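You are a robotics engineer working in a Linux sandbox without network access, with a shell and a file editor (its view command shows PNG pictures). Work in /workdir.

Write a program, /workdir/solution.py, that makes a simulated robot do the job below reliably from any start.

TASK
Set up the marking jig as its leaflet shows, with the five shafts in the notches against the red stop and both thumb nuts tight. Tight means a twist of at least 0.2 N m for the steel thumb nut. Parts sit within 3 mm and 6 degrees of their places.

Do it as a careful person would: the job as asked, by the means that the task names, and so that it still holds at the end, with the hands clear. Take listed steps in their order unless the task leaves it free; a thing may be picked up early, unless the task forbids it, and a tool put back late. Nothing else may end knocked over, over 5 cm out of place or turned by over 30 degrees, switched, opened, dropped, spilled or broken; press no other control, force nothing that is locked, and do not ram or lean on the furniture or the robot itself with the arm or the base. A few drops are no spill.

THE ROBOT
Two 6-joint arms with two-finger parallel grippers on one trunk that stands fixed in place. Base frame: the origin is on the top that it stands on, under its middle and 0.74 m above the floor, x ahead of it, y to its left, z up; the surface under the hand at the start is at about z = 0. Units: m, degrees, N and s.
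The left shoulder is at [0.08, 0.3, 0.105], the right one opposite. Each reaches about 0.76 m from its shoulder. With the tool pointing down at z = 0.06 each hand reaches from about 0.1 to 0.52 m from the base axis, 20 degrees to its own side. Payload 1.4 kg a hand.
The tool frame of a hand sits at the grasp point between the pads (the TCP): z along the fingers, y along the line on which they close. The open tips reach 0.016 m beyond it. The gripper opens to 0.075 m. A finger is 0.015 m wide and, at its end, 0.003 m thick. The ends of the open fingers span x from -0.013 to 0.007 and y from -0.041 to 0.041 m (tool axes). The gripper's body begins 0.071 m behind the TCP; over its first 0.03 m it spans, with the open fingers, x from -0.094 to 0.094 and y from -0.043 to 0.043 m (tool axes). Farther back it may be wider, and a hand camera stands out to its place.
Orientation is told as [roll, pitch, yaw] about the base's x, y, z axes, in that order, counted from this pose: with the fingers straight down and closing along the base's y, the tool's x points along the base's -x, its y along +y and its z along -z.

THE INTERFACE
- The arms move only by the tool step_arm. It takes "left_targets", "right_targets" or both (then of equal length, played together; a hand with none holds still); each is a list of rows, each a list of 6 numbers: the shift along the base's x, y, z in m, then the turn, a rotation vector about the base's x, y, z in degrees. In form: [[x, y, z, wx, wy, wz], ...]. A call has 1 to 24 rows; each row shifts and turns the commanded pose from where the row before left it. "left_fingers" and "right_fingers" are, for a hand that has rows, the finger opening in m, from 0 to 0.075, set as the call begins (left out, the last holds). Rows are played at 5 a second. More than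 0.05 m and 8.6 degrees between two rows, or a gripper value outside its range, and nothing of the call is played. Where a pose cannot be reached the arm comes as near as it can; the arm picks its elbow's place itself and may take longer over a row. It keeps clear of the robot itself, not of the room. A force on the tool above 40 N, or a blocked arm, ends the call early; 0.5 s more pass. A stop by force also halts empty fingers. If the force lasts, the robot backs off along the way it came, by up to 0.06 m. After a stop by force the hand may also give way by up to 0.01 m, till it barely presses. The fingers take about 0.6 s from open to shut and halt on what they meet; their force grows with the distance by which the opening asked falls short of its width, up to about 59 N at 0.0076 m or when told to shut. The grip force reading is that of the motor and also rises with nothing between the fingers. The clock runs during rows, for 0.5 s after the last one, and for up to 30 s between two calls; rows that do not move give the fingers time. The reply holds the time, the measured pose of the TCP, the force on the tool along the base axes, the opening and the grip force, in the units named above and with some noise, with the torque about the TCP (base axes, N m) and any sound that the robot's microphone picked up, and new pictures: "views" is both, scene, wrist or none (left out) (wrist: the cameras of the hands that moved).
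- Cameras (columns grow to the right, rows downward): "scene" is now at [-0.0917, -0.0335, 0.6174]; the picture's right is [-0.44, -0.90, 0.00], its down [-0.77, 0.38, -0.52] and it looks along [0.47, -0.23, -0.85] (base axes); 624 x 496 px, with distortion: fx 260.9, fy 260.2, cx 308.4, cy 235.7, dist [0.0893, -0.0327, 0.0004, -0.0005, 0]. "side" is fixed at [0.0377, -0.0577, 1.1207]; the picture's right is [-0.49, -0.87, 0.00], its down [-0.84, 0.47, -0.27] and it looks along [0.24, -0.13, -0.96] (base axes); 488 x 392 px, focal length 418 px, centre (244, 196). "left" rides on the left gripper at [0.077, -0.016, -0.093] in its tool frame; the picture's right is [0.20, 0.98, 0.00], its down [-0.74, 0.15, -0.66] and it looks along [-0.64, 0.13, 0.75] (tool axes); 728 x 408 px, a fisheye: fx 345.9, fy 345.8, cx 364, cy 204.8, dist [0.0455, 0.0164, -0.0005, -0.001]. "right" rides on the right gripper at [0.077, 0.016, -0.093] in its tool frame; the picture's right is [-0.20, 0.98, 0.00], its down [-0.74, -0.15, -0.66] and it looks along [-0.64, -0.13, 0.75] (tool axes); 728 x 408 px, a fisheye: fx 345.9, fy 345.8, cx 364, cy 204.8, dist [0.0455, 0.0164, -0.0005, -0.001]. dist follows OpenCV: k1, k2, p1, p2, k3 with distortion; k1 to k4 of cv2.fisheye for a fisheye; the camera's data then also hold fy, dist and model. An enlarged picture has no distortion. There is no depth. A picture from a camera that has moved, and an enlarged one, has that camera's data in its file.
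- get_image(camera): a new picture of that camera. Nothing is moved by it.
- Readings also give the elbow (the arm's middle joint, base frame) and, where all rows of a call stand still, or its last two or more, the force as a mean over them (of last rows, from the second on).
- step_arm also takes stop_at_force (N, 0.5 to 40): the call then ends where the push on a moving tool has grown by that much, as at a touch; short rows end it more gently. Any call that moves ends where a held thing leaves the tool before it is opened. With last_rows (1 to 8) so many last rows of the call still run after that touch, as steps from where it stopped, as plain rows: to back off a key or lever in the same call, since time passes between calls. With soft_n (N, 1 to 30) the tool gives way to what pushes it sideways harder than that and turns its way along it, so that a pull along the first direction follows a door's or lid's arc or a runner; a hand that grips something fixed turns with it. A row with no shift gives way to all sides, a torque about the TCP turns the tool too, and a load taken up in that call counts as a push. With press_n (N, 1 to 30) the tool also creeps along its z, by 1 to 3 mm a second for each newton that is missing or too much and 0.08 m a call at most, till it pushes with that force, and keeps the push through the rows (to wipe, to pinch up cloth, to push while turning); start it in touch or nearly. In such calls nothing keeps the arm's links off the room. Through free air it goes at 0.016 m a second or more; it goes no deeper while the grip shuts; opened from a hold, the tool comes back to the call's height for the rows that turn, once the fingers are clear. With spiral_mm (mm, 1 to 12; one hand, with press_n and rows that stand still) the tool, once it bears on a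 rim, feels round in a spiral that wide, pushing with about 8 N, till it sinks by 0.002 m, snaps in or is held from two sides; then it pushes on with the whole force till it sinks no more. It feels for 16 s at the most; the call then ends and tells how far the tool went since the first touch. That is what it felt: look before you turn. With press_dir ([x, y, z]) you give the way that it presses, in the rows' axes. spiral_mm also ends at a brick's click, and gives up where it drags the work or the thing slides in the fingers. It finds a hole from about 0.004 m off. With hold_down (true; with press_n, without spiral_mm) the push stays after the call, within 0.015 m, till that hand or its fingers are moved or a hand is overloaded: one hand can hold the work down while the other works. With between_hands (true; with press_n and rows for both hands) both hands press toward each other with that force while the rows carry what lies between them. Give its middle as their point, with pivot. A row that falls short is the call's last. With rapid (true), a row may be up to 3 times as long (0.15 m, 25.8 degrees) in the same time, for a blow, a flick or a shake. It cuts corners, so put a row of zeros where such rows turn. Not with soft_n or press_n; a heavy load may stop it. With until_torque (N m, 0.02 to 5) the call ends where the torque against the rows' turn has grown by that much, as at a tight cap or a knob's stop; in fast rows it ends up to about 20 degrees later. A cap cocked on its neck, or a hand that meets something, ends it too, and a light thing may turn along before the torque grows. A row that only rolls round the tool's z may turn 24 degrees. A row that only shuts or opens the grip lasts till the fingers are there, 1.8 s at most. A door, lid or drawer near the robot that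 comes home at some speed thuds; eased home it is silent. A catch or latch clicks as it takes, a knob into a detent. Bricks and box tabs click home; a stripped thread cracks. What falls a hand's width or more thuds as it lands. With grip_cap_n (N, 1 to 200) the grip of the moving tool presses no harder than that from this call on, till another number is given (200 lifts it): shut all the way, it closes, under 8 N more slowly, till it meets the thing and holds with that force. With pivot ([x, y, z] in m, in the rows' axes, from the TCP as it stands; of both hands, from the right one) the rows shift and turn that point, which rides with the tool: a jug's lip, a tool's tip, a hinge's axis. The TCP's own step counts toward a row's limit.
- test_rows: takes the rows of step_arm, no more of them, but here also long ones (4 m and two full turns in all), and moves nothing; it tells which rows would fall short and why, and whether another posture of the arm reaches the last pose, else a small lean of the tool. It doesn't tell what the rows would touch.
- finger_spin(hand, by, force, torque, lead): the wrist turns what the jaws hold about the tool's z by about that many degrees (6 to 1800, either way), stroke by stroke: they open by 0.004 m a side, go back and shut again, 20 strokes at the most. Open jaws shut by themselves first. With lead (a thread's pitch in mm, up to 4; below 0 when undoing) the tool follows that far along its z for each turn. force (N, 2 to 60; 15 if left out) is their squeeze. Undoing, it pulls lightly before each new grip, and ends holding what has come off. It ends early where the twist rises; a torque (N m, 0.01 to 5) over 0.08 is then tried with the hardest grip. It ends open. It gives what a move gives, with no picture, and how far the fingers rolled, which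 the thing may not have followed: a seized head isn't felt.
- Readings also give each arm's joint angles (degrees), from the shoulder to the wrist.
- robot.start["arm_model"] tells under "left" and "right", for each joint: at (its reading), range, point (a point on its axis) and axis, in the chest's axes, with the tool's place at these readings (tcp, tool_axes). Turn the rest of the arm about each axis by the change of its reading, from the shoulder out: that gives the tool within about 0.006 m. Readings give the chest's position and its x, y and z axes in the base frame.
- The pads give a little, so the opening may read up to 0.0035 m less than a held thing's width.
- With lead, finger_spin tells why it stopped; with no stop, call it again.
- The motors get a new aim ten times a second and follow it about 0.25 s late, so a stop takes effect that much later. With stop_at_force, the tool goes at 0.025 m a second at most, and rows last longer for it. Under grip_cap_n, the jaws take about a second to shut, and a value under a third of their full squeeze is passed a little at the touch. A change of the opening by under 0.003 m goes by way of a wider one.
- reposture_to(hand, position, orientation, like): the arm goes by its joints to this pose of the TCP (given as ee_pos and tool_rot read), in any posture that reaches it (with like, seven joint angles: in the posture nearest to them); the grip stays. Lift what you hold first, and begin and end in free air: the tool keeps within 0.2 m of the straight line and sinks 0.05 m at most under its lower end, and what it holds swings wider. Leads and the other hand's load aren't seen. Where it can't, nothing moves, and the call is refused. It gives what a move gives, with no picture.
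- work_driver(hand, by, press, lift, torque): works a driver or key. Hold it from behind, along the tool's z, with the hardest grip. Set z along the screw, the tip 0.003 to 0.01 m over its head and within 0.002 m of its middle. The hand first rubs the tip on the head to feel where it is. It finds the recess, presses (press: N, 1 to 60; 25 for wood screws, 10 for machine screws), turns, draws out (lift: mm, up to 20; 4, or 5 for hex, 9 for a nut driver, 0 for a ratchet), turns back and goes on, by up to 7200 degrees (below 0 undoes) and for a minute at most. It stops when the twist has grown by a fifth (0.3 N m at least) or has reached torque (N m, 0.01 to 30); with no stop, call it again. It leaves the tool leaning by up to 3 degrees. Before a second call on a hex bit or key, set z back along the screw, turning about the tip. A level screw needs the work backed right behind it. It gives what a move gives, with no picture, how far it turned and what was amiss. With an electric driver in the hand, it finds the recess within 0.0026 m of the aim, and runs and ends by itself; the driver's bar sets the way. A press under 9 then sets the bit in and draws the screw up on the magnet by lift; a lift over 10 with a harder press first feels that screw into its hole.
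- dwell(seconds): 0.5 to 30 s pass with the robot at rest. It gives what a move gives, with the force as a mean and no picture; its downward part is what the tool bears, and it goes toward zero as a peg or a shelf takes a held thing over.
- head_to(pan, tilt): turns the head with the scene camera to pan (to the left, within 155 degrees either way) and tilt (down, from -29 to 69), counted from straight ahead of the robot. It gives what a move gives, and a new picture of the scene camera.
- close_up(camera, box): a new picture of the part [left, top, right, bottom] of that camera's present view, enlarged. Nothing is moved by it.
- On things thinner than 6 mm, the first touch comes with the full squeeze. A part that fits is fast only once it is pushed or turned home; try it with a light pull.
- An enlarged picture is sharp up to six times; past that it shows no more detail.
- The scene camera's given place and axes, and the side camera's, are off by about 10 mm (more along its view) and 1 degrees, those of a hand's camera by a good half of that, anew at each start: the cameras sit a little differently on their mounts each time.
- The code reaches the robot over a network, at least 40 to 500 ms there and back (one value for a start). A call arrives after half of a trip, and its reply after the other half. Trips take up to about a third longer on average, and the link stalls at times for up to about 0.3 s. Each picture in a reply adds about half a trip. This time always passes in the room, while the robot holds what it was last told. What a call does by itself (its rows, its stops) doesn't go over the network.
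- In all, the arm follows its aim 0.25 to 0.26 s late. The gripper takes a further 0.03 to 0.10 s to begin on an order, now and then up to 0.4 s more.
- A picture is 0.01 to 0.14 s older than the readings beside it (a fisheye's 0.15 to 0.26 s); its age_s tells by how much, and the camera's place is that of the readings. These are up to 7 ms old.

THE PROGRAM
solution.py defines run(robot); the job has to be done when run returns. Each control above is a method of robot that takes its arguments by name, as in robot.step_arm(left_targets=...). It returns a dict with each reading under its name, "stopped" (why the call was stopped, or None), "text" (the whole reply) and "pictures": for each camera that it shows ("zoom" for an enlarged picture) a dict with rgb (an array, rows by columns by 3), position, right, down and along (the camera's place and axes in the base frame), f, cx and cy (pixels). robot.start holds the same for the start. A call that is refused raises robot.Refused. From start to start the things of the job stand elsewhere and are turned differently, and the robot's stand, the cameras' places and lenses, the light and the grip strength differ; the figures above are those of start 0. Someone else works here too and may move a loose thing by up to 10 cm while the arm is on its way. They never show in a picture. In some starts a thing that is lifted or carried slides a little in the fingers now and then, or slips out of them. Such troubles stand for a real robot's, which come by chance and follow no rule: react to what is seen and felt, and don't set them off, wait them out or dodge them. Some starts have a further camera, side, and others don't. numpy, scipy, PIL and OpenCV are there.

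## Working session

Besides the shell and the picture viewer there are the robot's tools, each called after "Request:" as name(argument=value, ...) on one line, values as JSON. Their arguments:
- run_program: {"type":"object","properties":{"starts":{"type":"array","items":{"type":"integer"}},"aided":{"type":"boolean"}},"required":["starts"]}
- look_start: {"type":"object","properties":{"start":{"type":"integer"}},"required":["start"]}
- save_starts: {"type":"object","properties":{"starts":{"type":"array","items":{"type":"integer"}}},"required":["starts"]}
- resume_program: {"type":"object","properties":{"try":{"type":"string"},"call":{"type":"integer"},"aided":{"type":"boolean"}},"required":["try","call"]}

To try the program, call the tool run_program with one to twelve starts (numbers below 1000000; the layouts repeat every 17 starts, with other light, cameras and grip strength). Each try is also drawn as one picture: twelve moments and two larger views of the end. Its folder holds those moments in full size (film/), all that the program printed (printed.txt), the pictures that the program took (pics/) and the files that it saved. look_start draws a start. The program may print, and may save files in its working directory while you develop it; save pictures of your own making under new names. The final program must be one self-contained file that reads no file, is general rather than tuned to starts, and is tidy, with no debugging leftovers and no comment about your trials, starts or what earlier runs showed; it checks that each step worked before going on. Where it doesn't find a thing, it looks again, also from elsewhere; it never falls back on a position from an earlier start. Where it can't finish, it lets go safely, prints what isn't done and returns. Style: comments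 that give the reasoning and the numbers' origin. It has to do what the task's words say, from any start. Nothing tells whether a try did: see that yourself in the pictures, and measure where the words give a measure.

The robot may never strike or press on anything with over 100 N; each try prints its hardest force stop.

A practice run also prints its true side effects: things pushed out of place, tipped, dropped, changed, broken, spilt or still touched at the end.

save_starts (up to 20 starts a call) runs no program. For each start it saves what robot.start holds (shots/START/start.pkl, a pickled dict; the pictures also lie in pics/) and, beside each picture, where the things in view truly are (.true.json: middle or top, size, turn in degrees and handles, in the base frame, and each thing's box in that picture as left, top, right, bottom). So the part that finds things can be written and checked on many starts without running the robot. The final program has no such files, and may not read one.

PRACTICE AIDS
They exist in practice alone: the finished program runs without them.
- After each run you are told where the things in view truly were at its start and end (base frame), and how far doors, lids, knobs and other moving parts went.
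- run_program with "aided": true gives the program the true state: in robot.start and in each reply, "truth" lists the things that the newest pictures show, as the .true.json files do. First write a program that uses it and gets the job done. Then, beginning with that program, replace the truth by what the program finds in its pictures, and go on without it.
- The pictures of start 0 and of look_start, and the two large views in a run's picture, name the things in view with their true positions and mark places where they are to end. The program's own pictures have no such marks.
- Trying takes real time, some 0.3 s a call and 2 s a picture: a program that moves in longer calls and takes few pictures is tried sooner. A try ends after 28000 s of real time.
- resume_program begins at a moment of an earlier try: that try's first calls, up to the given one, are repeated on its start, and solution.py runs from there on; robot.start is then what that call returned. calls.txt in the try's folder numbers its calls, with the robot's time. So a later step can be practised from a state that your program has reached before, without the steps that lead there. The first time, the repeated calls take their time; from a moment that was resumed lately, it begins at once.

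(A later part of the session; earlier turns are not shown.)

```bash
cd /workdir; cat src/d_belief.py src/e_view.py
```

```text
# ---------------------------------------------------------------------------
# Belief: one Kalman filter over the poses of all things and over the errors of
# the head and the arms. A picture tells where a thing is from a camera; the
# filter shares that out, so every look also calibrates the arm that took it.
# ---------------------------------------------------------------------------

class Belief:
    SIZE = 240    # room for two arms, the head and some thirty things

    def __init__(self):
        self.P = np.zeros((self.SIZE, self.SIZE))
        self.members = []

    def enrol(self, member, doubt):
        """Gives member this covariance, and no ties to what was known before."""
        if member not in self.members:
            taken = [i for other in self.members for i in other.slots]
            member.slots = np.setdiff1d(np.arange(self.SIZE), taken)[:len(doubt)]
            self.members.append(member)
        self.P[member.slots] = self.P[:, member.slots] = 0
        self.loosen(member, doubt)

    def drop(self, member):
        self.members.remove(member)

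    def loosen(self, member, doubt):
        self.P[np.ix_(member.slots, member.slots)] += doubt

    def rehang(self, body, parent, doubt):
        """From now on body rides on parent (None: the bench), give or take doubt (base axes)."""
        T, motion = body.T, body.motion(body.at)
        if parent:
            motion = motion - parent.motion(body.at)
        body.parent, body.T = parent, T
        into = carry_over(body.frame[:3, :3].T, np.zeros(3))
        change = np.eye(self.SIZE)
        change[body.slots] = into @ motion
        self.P = change @ self.P @ change.T
        self.loosen(body, into @ doubt @ into.T)

    def between(self, body, carrier):
        """The covariance of body's pose as carrier has it."""
        link = body.motion(body.at) - carrier.motion(body.at)
        return link @ self.P @ link.T

    def learn(self, body, carrier, twist, before, after):
        """Takes in that body lies twist off, with its covariance down from before to after."""
        link = body.motion(body.at) - carrier.motion(body.at)
        gain = self.P @ link.T @ np.linalg.inv(before)
        self.P -= gain @ (before - after) @ gain.T
        self.P = (self.P + self.P.T) / 2
        change = gain @ twist
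        for member in self.members:
            member.nudge(change[member.slots])


class Body:
    """A thing with a shape. It stands on the bench or rides on a parent: a hand or another body."""

    def __init__(self, kind, T, parent=None):
        self.kind, self.shape, self.parent = kind, SHAPES[kind], parent
        self.T, self.slots = T, None
        self.seat = None    # the seat in the jig in which it has been seen to sit

    @property
    def frame(self):
        return self.parent.T if self.parent else np.eye(4)

    @property
    def T(self):
        return self.frame @ self.local

    @T.setter
    def T(self, T):
        self.local = inverse(self.frame) @ T

    @property
    def at(self):
        return self.T[:3, 3]

    def nudge(self, change):
        self.local = twisted(self.local, change)

    def motion(self, point):
        """The twist that each of the filter's numbers gives to this body, taken at point."""
        motion = self.parent.motion(point) if self.parent else np.zeros((6, Belief.SIZE))
        motion[:, self.slots] += carry_over(self.frame[:3, :3], point - self.at)
        return motion


class Solid(NamedTuple):
    """A part of the robot: it hides things and is in the way, but is not looked for."""
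    shape: Shape
    T: np.ndarray


class Carrier:
    """What a camera rides on. update() sets its true pose T, and the basis: how T moves with its errors."""

    def __init__(self, belief, sigmas):
        self.belief, self.errors = belief, np.zeros(len(sigmas))
        self.T, self.basis = np.eye(4), np.zeros((6, len(sigmas)))
        belief.enrol(self, np.diag(np.square(sigmas)))

    def update(self):
        raise NotImplementedError

    def nudge(self, change):
        self.errors += change
        self.update()

    def motion(self, point):
        motion = np.zeros((6, Belief.SIZE))
        motion[:, self.slots] = carry_over(np.eye(3), point - self.T[:3, 3]) @ self.basis
        return motion

    def forget(self, share, sigmas):
        """The last errors (as many as sigmas) belong to one posture: a move loses a share of them."""
        slots, kept = self.slots[-len(sigmas):], np.sqrt(1 - share)
        self.errors[-len(sigmas):] *= kept
        self.belief.P[slots] *= kept
        self.belief.P[:, slots] *= kept
        self.belief.P[slots, slots] += share * np.square(sigmas)


# ---------------------------------------------------------------------------
# Seeing: the edges of a shape are laid over a picture and drawn to its edges.
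# ---------------------------------------------------------------------------

def camera_pose(picture):
    u, _, v = np.linalg.svd(np.array([picture["right"], picture["down"], picture["along"]]).T)
    return pose(picture["position"], u @ v)


def disc(radius):
    return cv2.getStructuringElement(cv2.MORPH_ELLIPSE, (2 * radius + 1,) * 2)


def edge_weight(step):
    """Grain makes steps of about 1 grey level a pixel, the faintest true edges about 4."""
    step = np.maximum(step, 0)
    return step * step / (step * step + 9)


class Sighting(NamedTuple):
    T: np.ndarray         # the pose that fits best
    doubt: np.ndarray     # its covariance
    support: float        # the share of the visible edges that the picture bears out
    count: int            # of edge samples in sight
    surprise: float       # how many deviations it lies from where it was expected

    @property
    def merit(self):
        return self.support - 0.004 * self.surprise ** 2


class View:
    """An enlarged picture. Its camera sits at mount on the carrier: a hand or the head."""
    TURNS = 12    # edge directions that the search tells apart

    def __init__(self, picture, carrier, mount):
        self.rgb, self.carrier, self.mount = picture["rgb"], carrier, mount
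        self.f, self.centre = picture["f"], np.array([picture["cx"], picture["cy"]]) - 0.5
        self.size = np.array(self.rgb.shape[1::-1])
        smooth = cv2.GaussianBlur(self.rgb.astype(np.float32), (0, 0), 0.8)
        # Steel mirrors the bench, so it often differs in hue alone: hue counts double.
        grey = smooth.mean(2, keepdims=True)
        smooth -= grey / 2
        gain = 220 / np.percentile(grey[::4, ::4], 70)    # evens out the light
        self.slopes = [cv2.Scharr(smooth, -1, *way, scale=gain / 32) for way in ((1, 0), (0, 1))]

    @property
    def T(self):
        return self.carrier.T @ self.mount

    def project(self, points):
        """Pixels and depths of base-frame points."""
        local = apply(inverse(self.T), points)
        depth = np.maximum(local[..., 2:], 1e-4)
        return local[..., :2] / depth * self.f + self.centre, depth[..., 0]

    def holds(self, pixels, rim=3):
        return ((pixels >= rim) & (pixels <= self.size - 1 - rim)).all(-1)

    def direction(self, normals):
        angle = np.arctan2(normals[..., 1], normals[..., 0])
        return np.rint(angle / np.pi * self.TURNS).astype(int) % self.TURNS

    def edge_maps(self, reach, window=np.s_[:, :]):
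        """For each direction, how strong an edge lies within about reach pixels (0 to 255)."""
        du, dv = (slope[window] for slope in self.slopes)
        uu, uv, vv = (np.einsum("ijk,ijk->ij", a, b) for a, b in ((du, du), (du, dv), (dv, dv)))
        maps = np.zeros((self.TURNS, *uu.shape), np.uint8)
        for k, angle in enumerate(np.arange(self.TURNS) * np.pi / self.TURNS):
            c, s = float(np.cos(angle)), float(np.sin(angle))
            step = np.maximum(c * c * uu + 2 * c * s * uv + s * s * vv, 0)
            step = np.sqrt(step) - 1.5 * np.sqrt(np.maximum(uu + vv - step, 0))
            beside = (cv2.warpAffine(step, np.array([[1, 0, d * c], [0, 1, d * s]]), step.shape[::-1]) for d in (1, -1))
            crests = (255 * edge_weight(step * (step >= np.maximum(*beside)))).astype(np.uint8)
            maps[k] = cv2.GaussianBlur(cv2.dilate(crests, disc(reach - 1)), (0, 0), 0.5 * reach)
        return maps

    def samples(self, shape, T, others, spacing=4):
        """The edge samples that nothing hides: points, pixels, normals in the picture, votes.

        The samples of one edge share its error, so however long it is, it has at most six
        votes. Else a shaft's sides would outvote its ends.
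        """
        eye = self.T[:3, 3]
        points, tangents, runs = shape.outline(apply(inverse(T), eye))
        points, tangents = apply(T, points), tangents @ T[:3, :3].T
        pixels, depth = self.project(points)
        normals = unit(self.project(points + 1e-4 * tangents)[0] - pixels)[:, ::-1] * [1, -1]
        keep = np.flatnonzero(self.holds(pixels) & (depth > 0.02))
        for solid, where in [(shape, T)] + [(body.shape, body.T) for body in others]:
            sights = points[keep] - eye
            share = np.clip(sights @ (where[:3, 3] - eye) / (sights ** 2).sum(1), 0, 1)
            near = np.linalg.norm(eye + share[:, None] * sights - where[:3, 3], axis=1) < solid.reach
            if near.any():
                into = inverse(where)
                near[near] = solid.hides(apply(into, eye), apply(into, points[keep[near]]))
                keep = keep[~near]
        # One sample to each cell and direction, so that far edges count no more than near ones.
        cell = np.c_[pixels[keep] // spacing, self.direction(normals[keep]) // 3] @ [1, 1e4, 1e8]
        keep = keep[np.sort(np.unique(cell, return_index=True)[1])]
        return points[keep], pixels[keep], normals[keep], 1 / (1 + np.bincount(runs[keep])[runs[keep]] / 6)

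    def ballot(self, shape, T, others, count):
        """Points, pixels and normals of so many samples, drawn by their votes."""
        *samples, votes = self.samples(shape, T, others)
        some = np.searchsorted(np.cumsum(votes), (np.arange(count) + 0.5) / count * votes.sum())
        return [values[some[:count * (len(votes) > 0)]] for values in samples]

    def scenery(self, things, others):
        """The visible edges of several things as one shape, in the frame of the first."""
        shape, into = Shape(), inverse(things[0].T)
        for thing in things:
            hiding = [other for other in others if other is not thing]
            count = int(self.samples(thing.shape, thing.T, hiding)[3].sum())
            for point, _, (u, v) in zip(*self.ballot(thing.shape, thing.T, hiding, count)):
                shape.edge(apply(into, point[None]) / MM, (into @ self.T)[:3, :3] @ [v, -u, 0])
        shape.reach = 0    # it hides nothing
        return shape

    def cells(self, pixels):
        return [(pixels[..., k] + 0.5).clip(0, self.size[k] - 1).astype(np.int32) for k in (0, 1)]

    def score(self, pixels, normals, reach):
        """How well each row of pixels lies within reach of edges with these normals, from 0 to 1."""
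        u, v = self.cells(pixels)
        left, top = (max(index.min() - 2 * reach, 0) for index in (u, v))
        maps = self.edge_maps(reach, np.s_[top:v.max() + 2 * reach, left:u.max() + 2 * reach])
        return maps[self.direction(normals), v - top, u - left].mean(-1) / 255

    def match(self, pixels, normals, reach):
        """For each sample the offset along its normal to the likeliest edge, and that edge's weight."""
        span = int(np.ceil(reach)) + 1
        offsets = np.arange(-span, span + 0.1, 0.5)
        where = (pixels[:, None] + offsets[:, None] * normals[:, None]).astype(np.float32)
        du, dv = (cv2.remap(slope, where, None, cv2.INTER_LINEAR) for slope in self.slopes)
        nu, nv = normals[:, None, :1], normals[:, None, 1:]
        step = np.linalg.norm(du * nu + dv * nv, axis=-1) - np.linalg.norm(du * nv - dv * nu, axis=-1)
        before, here, after = step[:, :-2], step[:, 1:-1], step[:, 2:]
        crest = np.where((here >= before) & (here > after), np.maximum(here, 0), 0)
        best = np.arange(len(pixels)), (np.sqrt(crest) * np.exp(-(offsets[1:-1] / reach) ** 2)).argmax(1)
        bend = np.minimum(before[best] - 2 * here[best] + after[best], -1e-6)
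        fine = np.clip(0.25 * (before[best] - after[best]) / bend, -0.25, 0.25)
        return offsets[1:-1][best[1]] + fine, edge_weight(crest[best])

    def flow(self, points, origin):
        """How the points' pixels move with a twist about origin: an array of points x 2 x 6."""
        pixels, depth = self.project(points)
        axes = self.T[:3, :3].T
        slope = (self.f * axes[:2] - (pixels - self.centre)[:, :, None] * axes[2]) / depth[:, None, None]
        return np.concatenate([slope, np.cross((points - origin)[:, None], slope)], axis=2)

    def search(self, shape, T, doubt, others, tries=12000, keep=4):
        """The few poses within three deviations of T at which edges lie best, and their reach."""
        points, _, normals = self.ballot(shape, T, others, 100)
        root = np.linalg.cholesky(doubt)
        # Along the main axes of the edges' motion, a grid as fine as the edge maps are wide.
        flow = np.einsum("nk,nkj->nj", normals, self.flow(points, T[:3, 3]) @ root)
        _, sizes, axes = np.linalg.svd(flow / np.sqrt(len(points)), full_matrices=False)
        if sizes.max(initial=0) < 0.8:
            return [T], 2
        for reach in (2, 3, 4, 6, 9, 14):
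            halves = (3 * sizes / reach).astype(int)
            if np.prod(2.0 * halves + 1) < 4 * tries:
                break
        grid = np.indices(2 * halves + 1).reshape(len(halves), -1).T - halves
        steps = grid * reach / np.maximum(sizes, 1e-6) @ axes
        inside = np.linalg.norm(steps, axis=1) <= 3.3
        grid, steps = grid[inside], steps[inside]
        moves = root[:3].T[:, None] + np.cross(root[3:].T[:, None], points - T[:3, 3])
        pixels = self.project(points + np.tensordot(steps, moves, 1))[0]
        score = self.score(pixels, normals, reach) - 0.006 * (steps ** 2).sum(1)
        found = []
        while len(found) < keep and score.max() > -1:
            best = score.argmax()
            found.append(twisted(T, root @ steps[best]))
            score[(np.abs(grid - grid[best]).max(1) <= 2) | (score < score[best] - 0.15)] = -1
        return found, reach

    def refine(self, shape, start, T, doubt, others, reach):
        """Draws the shape from start onto the edges, while doubt holds it toward T."""
        stiffness, found = np.linalg.inv(doubt), start
        for reach in [r for r in (14, 8, 5) if r <= 1.8 * reach] + [3, 2, 2]:
            points, pixels, normals, votes = self.samples(shape, found, others)
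            if len(points) < 8:
                return Sighting(T, doubt, 0.0, len(points), 0.0)
            offset, strength = self.match(pixels, normals, reach)
            slope = np.einsum("nk,nkj->nj", normals, self.flow(points, found[:3, 3]))
            # An edge is seen to 0.3 pixels and modelled to 0.15 mm.
            variance = 0.3 ** 2 + (0.15 * MM * self.f / self.project(points)[1]) ** 2
            weight = 0.6 * strength * votes / variance
            back, change = twist_to(found, T), np.zeros(6)
            for scale in (0.6 * reach, 0.4 * reach, 0.3 * reach):
                miss = offset - slope @ change
                trust = weight / (1 + miss ** 2 / (scale ** 2 + variance)) ** 2
                H = stiffness + slope.T @ (trust[:, None] * slope)
                change = np.linalg.solve(H, stiffness @ back + slope.T @ (trust * offset))
            found = twisted(found, change)
        off = twist_to(T, found)
        support = np.average(strength * np.exp(-((offset - slope @ change) / 1.6) ** 4), weights=votes)
        return Sighting(found, np.linalg.inv(H), float(support), len(points), np.sqrt(off @ stiffness @ off))

    def locate(self, shape, T, doubt, others, **effort):
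        """The best Sighting of a shape that is expected at T with covariance doubt."""
        count = len(self.samples(shape, T, others, spacing=6)[0])
        if count < 8:
            return Sighting(T, doubt, 0.0, count, 0.0)
        starts, reach = self.search(shape, T, doubt, others, **effort)
        return max((self.refine(shape, start, T, doubt, others, reach) for start in starts),
                   key=lambda seen: seen.merit)


class Overview(View):
    """Pictures from one place, redrawn as that of one camera that looks straight down.

    In it a thing looks much the same wherever it lies, so it can be sought by sliding a
    drawing of it about. The pictures' given poses become mounts through into.
    """
    PIXEL = 0.7 * MM
    AREA = np.array([[-0.07, -0.88], [0.70, 0.72]])    # all that the hands can reach

    def __init__(self, pictures, carrier, into):
        cameras = [carrier.T @ into @ camera_pose(picture) for picture in pictures]
        eye = cameras[0][:3, 3]
        down, f = pose(eye, np.array([-Y, -X, -Z]).T), eye[2] / self.PIXEL
        low, high = self.AREA.clip(eye[:2] - 1.5 * eye[2], eye[:2] + 1.5 * eye[2])
        size, centre = ((high - low)[::-1] / self.PIXEL).astype(int), (high - eye[:2])[::-1] / self.PIXEL
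        rgb, weights = np.zeros((*size[::-1], 3), np.uint8), np.zeros(size[::-1], np.float32)
        for picture, camera in zip(pictures, cameras):
            lenses = [np.array([[k, 0, u], [0, k, v], [0, 0, 1]]) for k, u, v in
                      ((picture["f"], picture["cx"] - 0.5, picture["cy"] - 0.5), (f, *centre))]
            warp = lenses[0] @ camera[:3, :3].T @ down[:3, :3] @ np.linalg.inv(lenses[1])
            # A picture weighs the more, the farther from its rim or from the black beyond the lens.
            lit = np.pad(cv2.blur(picture["rgb"], (3, 3)).max(2)[1:-1, 1:-1] > 1, 1).astype(np.uint8)
            tent = (cv2.distanceTransform(lit, cv2.DIST_L2, 3) - 3).clip(1e-3, 60)
            drawn, weight = (cv2.warpPerspective(layer, warp, size.tolist(), borderMode=cv2.BORDER_REPLICATE,
                                                 flags=cv2.INTER_LINEAR | cv2.WARP_INVERSE_MAP)
                             for layer in (np.ascontiguousarray(picture["rgb"], np.uint8), tent))
            rgb, weights = cv2.blendLinear(rgb, drawn, weights, weight), weights + weight
        self.covered = weights > 1
        super().__init__({"rgb": rgb, "f": f, "cx": centre[0] + 0.5, "cy": centre[1] + 0.5},
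                         carrier, inverse(carrier.T) @ down)

    def holds(self, pixels, rim=3):
        return super().holds(pixels, rim) & self.read(self.covered, pixels)

    def read(self, mask, pixels):
        u, v = self.cells(pixels)
        return mask[v, u]

    def ground(self, pixels, height):
        """The points at this height that the pixels show."""
        rays = np.c_[(pixels - self.centre) / self.f, np.ones(len(pixels))] @ self.T[:3, :3].T
        return self.T[:3, 3] + rays * (height - self.T[2, 3]) / rays[:, 2:]

    def shadow(self, solids):
        """The pixels that these bodies cover."""
        mask = np.zeros(self.covered.shape, np.uint8)
        for solid in solids:
            for corners in solid.shape.corners:
                pixels, depths = self.project(apply(solid.T, corners))
                if depths.min() > 0.01:
                    cv2.fillConvexPoly(mask, cv2.convexHull(np.rint(pixels).astype(np.int32)), 1)
        return mask

    def unexplained(self):
        """The edge maps, less the edges that have been erased."""
        return self.edge_maps(4)

    def erase(self, body, others):
        """Edges that are accounted for drop out of the further search."""
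        _, pixels, normals, _ = self.samples(body.shape, body.T, others)
        for pixel, direction in zip(pixels.astype(int).tolist(), self.direction(normals)):
            for k in (-1, 0, 1):
                cv2.circle(self.unexplained[(direction + k) % self.TURNS], pixel, 4, 0, -1)

    def novelty(self, pixels, normals):
        """As score, on the edges that are not yet accounted for."""
        u, v = self.cells(pixels)
        return self.unexplained[self.direction(normals), v, u].mean(-1) / 255

    def colours(self):
        """Masks by name. Set against the bench's own colour, they hold in any light."""
        tones = np.log(cv2.GaussianBlur(self.rgb.astype(np.float32), (0, 0), 1.2) + 4)
        tones[..., ::2] -= tones[..., 1:2]    # red and blue against green, which stands for the lightness
        some = tones[::5, ::5][self.covered[::5, ::5]]
        greenness = -some[:, 0] - 0.5 * some[:, 2]
        tones -= np.median(some[greenness > np.percentile(greenness, 65)], axis=0)
        warm, light, cold = tones.transpose(2, 0, 1)
        # So measured, the plate is (0.2, 0.1, -0.7), red (1.3, 0), brass (0.4, -0.8), steel (0.2, 0.1).
        other = (np.hypot(warm, cold) > 0.13) & self.covered
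        grey = other & (np.abs(warm - 0.25) < 0.3) & (cold > -0.3)
        # What is over 17 cm across is a wall or a leaflet.
        vast = cv2.morphologyEx(other.astype(np.uint8), cv2.MORPH_OPEN, np.ones((243, 243)))
        return {"other": other, "red": other & (warm > 0.8), "brass": other & (cold < -0.5) & (warm < 0.8),
                "dark": grey & (light < -0.3), "steel": grey & (light > -0.3), "pale": grey & (light > 0),
                "vast": vast}
```

```bash
cd /workdir; cat src/f_arm.py src/g_rig.py
```

```text
# ---------------------------------------------------------------------------
# The arm's links, from robot.start["arm_model"]. Both arms are alike but for the
# signs of their readings; here the joints are: swivel, shoulder, elbow, wrist
# pitch, wrist sideways and roll. All is written for stacks of postures.
# ---------------------------------------------------------------------------

DOWN = np.diag([-1.0, 1, -1, 1])    # the tool's axes at roll, pitch, yaw = 0
SHOULDER = np.array([0.020, 0, 0.105])
UPPER_ARM, FOREARM, CRANK = 0.264, np.hypot(0.245, 0.060), np.arctan2(0.060, 0.245)
WRIST_DROP = 0.074                  # from the pitch axis to where the last two axes meet
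WRIST = np.array([-0.044, 0, -0.1663])    # that point in the tool's frame: the fingers are cranked
# The joints' ranges. The elbow is kept 26 degrees from straight and the wrist 6 from its stop: at
# full stretch, a few millimetres of error in the reach come to several degrees in these two.
LOWEST = np.array([-145, -70, 40, -84, -80, -117]) * DEG
HIGHEST = np.array([145, 118, 175, 84, 80, 117]) * DEG


class Arm:
    def __init__(self, side):
        self.base = np.array([0.06, 0.3 * side, 0])

    def links(self, q):
        """The poses of the six joints and of the tool."""
        q = np.moveaxis(q, -1, 0)
        joints = [pose(self.base) @ turned(2, q[0])]
        for offset, axis, angle in ((SHOULDER, 1, q[1]), (UPPER_ARM * Z, 1, q[2] - CRANK),
                                    (FOREARM * Z, 1, q[3] + CRANK - np.pi),
                                    (-WRIST_DROP * Z, 0, q[4]), (0 * Z, 2, q[5])):
            joints.append(joints[-1] @ pose(offset) @ turned(axis, angle))
        return joints + [joints[-1] @ DOWN @ pose(-WRIST)]

    def tool(self, q):
        return self.links(q)[-1]

    def joints(self, T):
        """The posture that puts the tool at T; out of reach, the elbow comes out straight."""
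        wrist = T[..., :3, :3] @ WRIST + T[..., :3, 3] - self.base
        swivel = np.arctan2(wrist[..., 1], wrist[..., 0])
        R = turned(2, -swivel) @ T @ DOWN
        pitch, roll = np.arctan2(R[..., 0, 2], R[..., 2, 2]), np.arctan2(R[..., 1, 0], R[..., 1, 1])
        out = np.hypot(wrist[..., 0], wrist[..., 1]) + WRIST_DROP * np.sin(pitch) - SHOULDER[0]
        up = wrist[..., 2] + WRIST_DROP * np.cos(pitch) - SHOULDER[2]
        cosine = (out ** 2 + up ** 2 - UPPER_ARM ** 2 - FOREARM ** 2) / (2 * UPPER_ARM * FOREARM)
        bend = np.arccos(np.clip(cosine, -1, 1))
        shoulder = np.arctan2(out, up) - np.arctan2(FOREARM * np.sin(bend), UPPER_ARM + FOREARM * np.cos(bend))
        return np.stack([swivel, shoulder, bend + CRANK, pitch - shoulder - bend - CRANK + np.pi,
                         np.arcsin(np.clip(-R[..., 1, 2], -1, 1)), roll], axis=-1)

    def jacobian(self, q):
        *joints, tool = self.links(q)
        axes = np.array([T[:3, axis] for T, axis in zip(joints, (2, 1, 1, 1, 0, 2))])
        return np.c_[np.cross(axes, tool[:3, 3] - np.array(joints)[:, :3, 3]), axes].T


# ---------------------------------------------------------------------------
# The robot: its head and its two hands.
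# ---------------------------------------------------------------------------

class Trouble(Exception):
    """A step did not go as it should."""


class Head(Carrier):
    def __init__(self, rig):
        # The task gives 10 mm, more along the view, and 1 degree.
        super().__init__(rig.belief, np.r_[np.array([10, 10, 20]) * MM, np.ones(3) * DEG])
        self.rig, self.read = rig, np.eye(4)

    def update(self):
        self.basis = carry_over(self.read[:3, :3], np.zeros(3))
        self.T = twisted(self.read, self.basis @ self.errors)

    def overview(self, pan):
        """The bench in ten pictures, each enlarged some four times."""
        whole = self.rig.call("head_to", pan=pan, tilt=60)["pictures"]["scene"]
        self.read = camera_pose(whole)
        self.update()
        # From 22 degrees above the line of sight (the leaflet) to 27 below (the mast's foot).
        rows = np.linspace(*whole["cy"] + whole["f"] * np.tan(np.array([-22, 27]) * DEG), 3)
        columns = np.linspace(0, whole["rgb"].shape[1], 6)
        tiles = []
        for (top, bottom), (left, right) in itertools.product(*map(itertools.pairwise, (rows, columns))):
            box = [max(left - 8, 0), top - 6, min(right + 8, columns[-1]), bottom + 6]
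            tiles.append(self.rig.close_up("scene", box))
        return Overview(tiles, self, inverse(self.read))


class Hand(Carrier):
    # The readings come from the motors, and the tool truly lies elsewhere. Pictures of fixed things
    # from many postures are met to 0.5 mm by errors of these sizes: the joints' offsets, their sag
    # under gravity, the place and tilt of the arm's base, and a rest that changes with the posture.
    SLACK = np.r_[np.full(3, 0.8 * MM), np.full(3, 0.15 * DEG)]
    SIGMAS = np.r_[np.array([1.0, 1.2, 1.2, 3, 2.2, 2.4, 0.4, 0.4, 0.5, 0.5]) * DEG,
                   np.array([9, 9, 5]) * MM, DEG, DEG, SLACK]
    LEVERS = np.array([0.4, 0.25, 0.1, 0.1])    # the usual levers of gravity, joints two to five
    # Friction stops each joint about this far short of its aim: half of what it loses when it turns back.
    LAG = np.array([0.09, 0.2, 0.16, 0.13, 0.12, 0.12]) * DEG
    SPRING = 0.4 / MM                           # N with which the tool pushes for the way by which it is held up
    BOX = [114, 0, 614, 408]                    # the part of the fisheye's picture around the fingers

    def __init__(self, rig, name, side):
        super().__init__(rig.belief, self.SIGMAS)
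        self.rig, self.name, self.arm = rig, name, Arm(side)
        self.q = self.stand = self.width = None
        self.lag = np.zeros(6)        # how far each joint is behind its aim
        self.strain = np.zeros(6)     # how far the rows have run ahead of the tool since it last went freely
        self.nominal = None           # the camera's pose in the tool's frame, as given ...
        self.mount = None             # ... and as it truly is
        self.held = None

    def take(self, reply):
        R = Rotation.from_euler("xyz", reply[self.name + "_tool_rot"], degrees=True).as_matrix()
        self.width = reply[self.name + "_grip_width"]
        self.arrive(pose(reply[self.name + "_ee_pos"], R) @ DOWN)

    def arrive(self, read):
        q = self.arm.joints(read)
        if self.q is not None:
            self.forget(1 - np.exp(-np.linalg.norm(q - self.q) / (30 * DEG)), self.SLACK)
            # The farther a joint went, the surer it is to trail by the usual amount.
            moved = q - self.q
            sure = np.minimum(np.abs(moved) / (2 * DEG), 1)
            reckoned = (self.lag - moved).clip(-2 * self.LAG, 2 * self.LAG)
            self.lag = (1 - sure) * reckoned + sure * self.LAG * np.sign(moved)
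        self.q = q
        self.update()

    def update(self):
        base = pose(self.arm.base)
        self.stand = twisted(base, np.r_[self.errors[10:15], 0]) @ inverse(base)
        self.T, joints = self.tool(self.q), self.arm.jacobian(self.q + self.errors[:6])
        tilts = carry_over(np.eye(3), self.T[:3, 3] - self.arm.base)[:, :5]
        self.basis = np.c_[joints, joints[:, 1:5] * self.loads(self.q), tilts, np.eye(6)]

    def loads(self, q):
        return -self.arm.jacobian(q)[2, 1:5] / self.LEVERS

    def tool(self, q):
        """Where the tool truly is when the joints read q."""
        bent = q + self.errors[:6] + np.r_[0, self.errors[6:10] * self.loads(q), 0]
        return twisted(self.stand @ self.arm.tool(bent), self.errors[15:])

    def posture(self, T):
        """About what the joints read with the tool truly at T, or at each of a stack."""
        return self.arm.joints(inverse(self.stand) @ T) - self.errors[:6]

    def aim(self, T):
        """Just what the joints read with the tool truly at T."""
        q = rough = self.posture(T)
        for _ in range(3):
            q = q + rough - self.posture(self.tool(q))
        return q

    def leeway(self, T):
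        """How far each joint is from an end of its range, as it reads and as it truly stands."""
        q = np.array([self.posture(T), self.arm.joints(T)])
        return np.minimum(q - LOWEST, HIGHEST - q).min(0)

    @property
    def solids(self):
        return [Solid(fingers_shape(round(self.width / MM)), self.T), Solid(SHAPES["palm"], self.T)]

    @property
    def trunk(self):
        """What stands on the bench of this arm, and its upper arm."""
        turret, upper = self.stand @ np.array(self.arm.links(self.q)[:2])
        return [Solid(SHAPES["foot"], self.stand @ pose(self.arm.base)),
                Solid(SHAPES["turret"], turret), Solid(SHAPES["upper arm"], upper)]

    def rows(self, path, pace=1.0):
        """The rows that lead the readings from here through the postures of path.

        A row goes 40 mm and 7 degrees at most, times pace. A joint that is to move is
        given its lag on top, so that it moves as far as it should.
        """
        postures = [self.q]
        for q in path:
            start = postures[-1]
            probes = self.arm.tool(np.linspace(start, q, 9))
            steps = np.array([twist_to(a, b) for a, b in itertools.pairwise(probes)]).reshape(8, 2, 3)
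            count = 8 * (np.linalg.norm(steps, axis=2) / [40 * MM, 7 * DEG]).max() / pace
            postures += list(np.linspace(start, q, int(count) + 2)[1:])
        aims, lead = [self.q + self.lag], self.lag
        for a, b in itertools.pairwise(postures):
            lead = lead + (self.LAG * np.sign(b - a) - lead) * np.minimum(np.abs(b - a) / (0.15 * DEG), 1)
            aims.append(b + lead)
        self.lag = aims[-1] - self.q
        return [(twist_to(a, b) / ROW).tolist() for a, b in itertools.pairwise(self.arm.tool(np.array(aims)))]

    def line(self, T):
        """The postures on the straight way to the true pose T."""
        start = self.arm.tool(self.q)
        twist = twist_to(start, self.arm.tool(self.aim(T)))
        count = int(max(np.linalg.norm(twist[:3]) / (12 * MM), np.linalg.norm(twist[3:]) / (6 * DEG))) + 1
        return [self.arm.joints(twisted(start, twist * (k + 1) / count)) for k in range(count)]

    def play(self, rows, opening=None, **options):
        start = self.arm.tool(self.q)
        strain, self.strain = self.strain, np.zeros(6)
        reply = self.rig.play({self: rows}, opening, **options)
        if not reply["stopped"]:    # a stop takes the aim back to the tool
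            self.strain = strain + np.sum(rows, 0) * ROW - twist_to(start, self.arm.tool(self.q))
            if "press_n" in options:
                self.strain[2] = -reply[self.name + "_ft_force"][2] / self.SPRING
        return reply

    def relax(self):
        """Takes the aim back to where the tool has been held up, so that it does not spring on when freed."""
        count = int(max(np.abs(self.strain) / np.repeat([10 * MM, 3 * DEG], 3)))
        if count:
            self.play([(-self.strain / ROW / count).tolist()] * count + [STILL])

    def slide(self, T, pace=1.0, **options):
        """Straight to T. The last row lets the arm come to rest."""
        return self.play(self.rows(self.line(T), pace) + [STILL], **options)

    def settle(self, T, within):
        """Straight to T, and on until the readings agree. A degree counts as 1.5 mm."""
        for _ in range(3):
            off = twist_to(self.T, T)
            if max(np.linalg.norm(off[:3]), np.linalg.norm(off[3:]) / DEG * 1.5 * MM) < within:
                return
            self.slide(T)
        if np.linalg.norm(self.T[:3, 3] - T[:3, 3]) > within + 6 * MM:
            raise Trouble(f"the {self.name} hand is held up")

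    def reposture(self, q):
        """Lets the robot find its own way to posture q."""
        T = self.arm.tool(q) @ DOWN
        self.rig.call("reposture_to", hand=self.name, position=T[:3, 3].tolist(),
                      orientation=Rotation.from_matrix(T[:3, :3]).as_euler("xyz", degrees=True).tolist(),
                      like=list(self.rig.robot.start[self.name + "_joint angles"]))

    def grip(self, opening, **options):
        return self.play([STILL] * 3, opening, **options)

    def picture(self):
        picture = self.rig.close_up(self.name, self.BOX)
        if self.nominal is None:
            self.nominal = self.mount = inverse(self.arm.tool(self.q)) @ camera_pose(picture)
        self.arrive(camera_pose(picture) @ inverse(self.nominal))
        return picture

    def view(self):
        return View(self.picture(), self, self.mount)

    def calibrate(self):
        """Finds how the camera truly sits, from the outline of the fingers at two openings."""
        # The task gives a good half of 10 mm and 1 degree, more along the view.
        fingers, doubt = np.eye(4), spread((5.5, 4.5, 6.5), 0.4)
        for opening in (WIDE, 0.04):
            self.grip(opening)
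            view = View(self.picture(), Solid(None, np.eye(4)), self.nominal)
            seen = view.locate(fingers_shape(round(self.width / MM, 1)), fingers, doubt, [])
            if seen.support < 0.7:
                return False
            fingers, doubt = seen.T, seen.doubt
        self.mount = inverse(fingers) @ self.nominal
        return True


ROW = np.repeat([1, DEG], 3)    # a row's units
STILL = [0.0] * 6
WIDE = 0.075


class Rig:
    def __init__(self, robot):
        self.robot, self.belief = robot, Belief()
        self.head, self.hands = Head(self), [Hand(self, "left", 1), Hand(self, "right", -1)]
        for hand in self.hands:
            hand.take(robot.start)

    def call(self, control, **arguments):
        try:
            reply = getattr(self.robot, control)(**arguments)
        except self.robot.Refused as refusal:
            raise Trouble(f"{control} was refused: {refusal}") from None
        for hand in self.hands:
            hand.take(reply)
        return reply

    def close_up(self, camera, box):
        return self.robot.close_up(camera=camera, box=[round(edge) for edge in box])["pictures"]["zoom"]

    def play(self, rows, opening=None, **options):
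        """Plays each hand's rows, 24 to a call. A stop that was not asked for is Trouble."""
        count, reply = max(map(len, rows.values())), None
        for first in range(0, count, 24):
            arguments = dict(options)
            for hand, own in rows.items():
                arguments[hand.name + "_targets"] = (own + [STILL] * (count - len(own)))[first:first + 24]
                if opening is not None:
                    arguments[hand.name + "_fingers"] = float(np.clip(opening, 0, WIDE))
            reply = self.call("step_arm", **arguments)
            if reply["stopped"]:
                if not options:
                    raise Trouble(f"the move was stopped: {reply['stopped']}")
                break
        return reply
```

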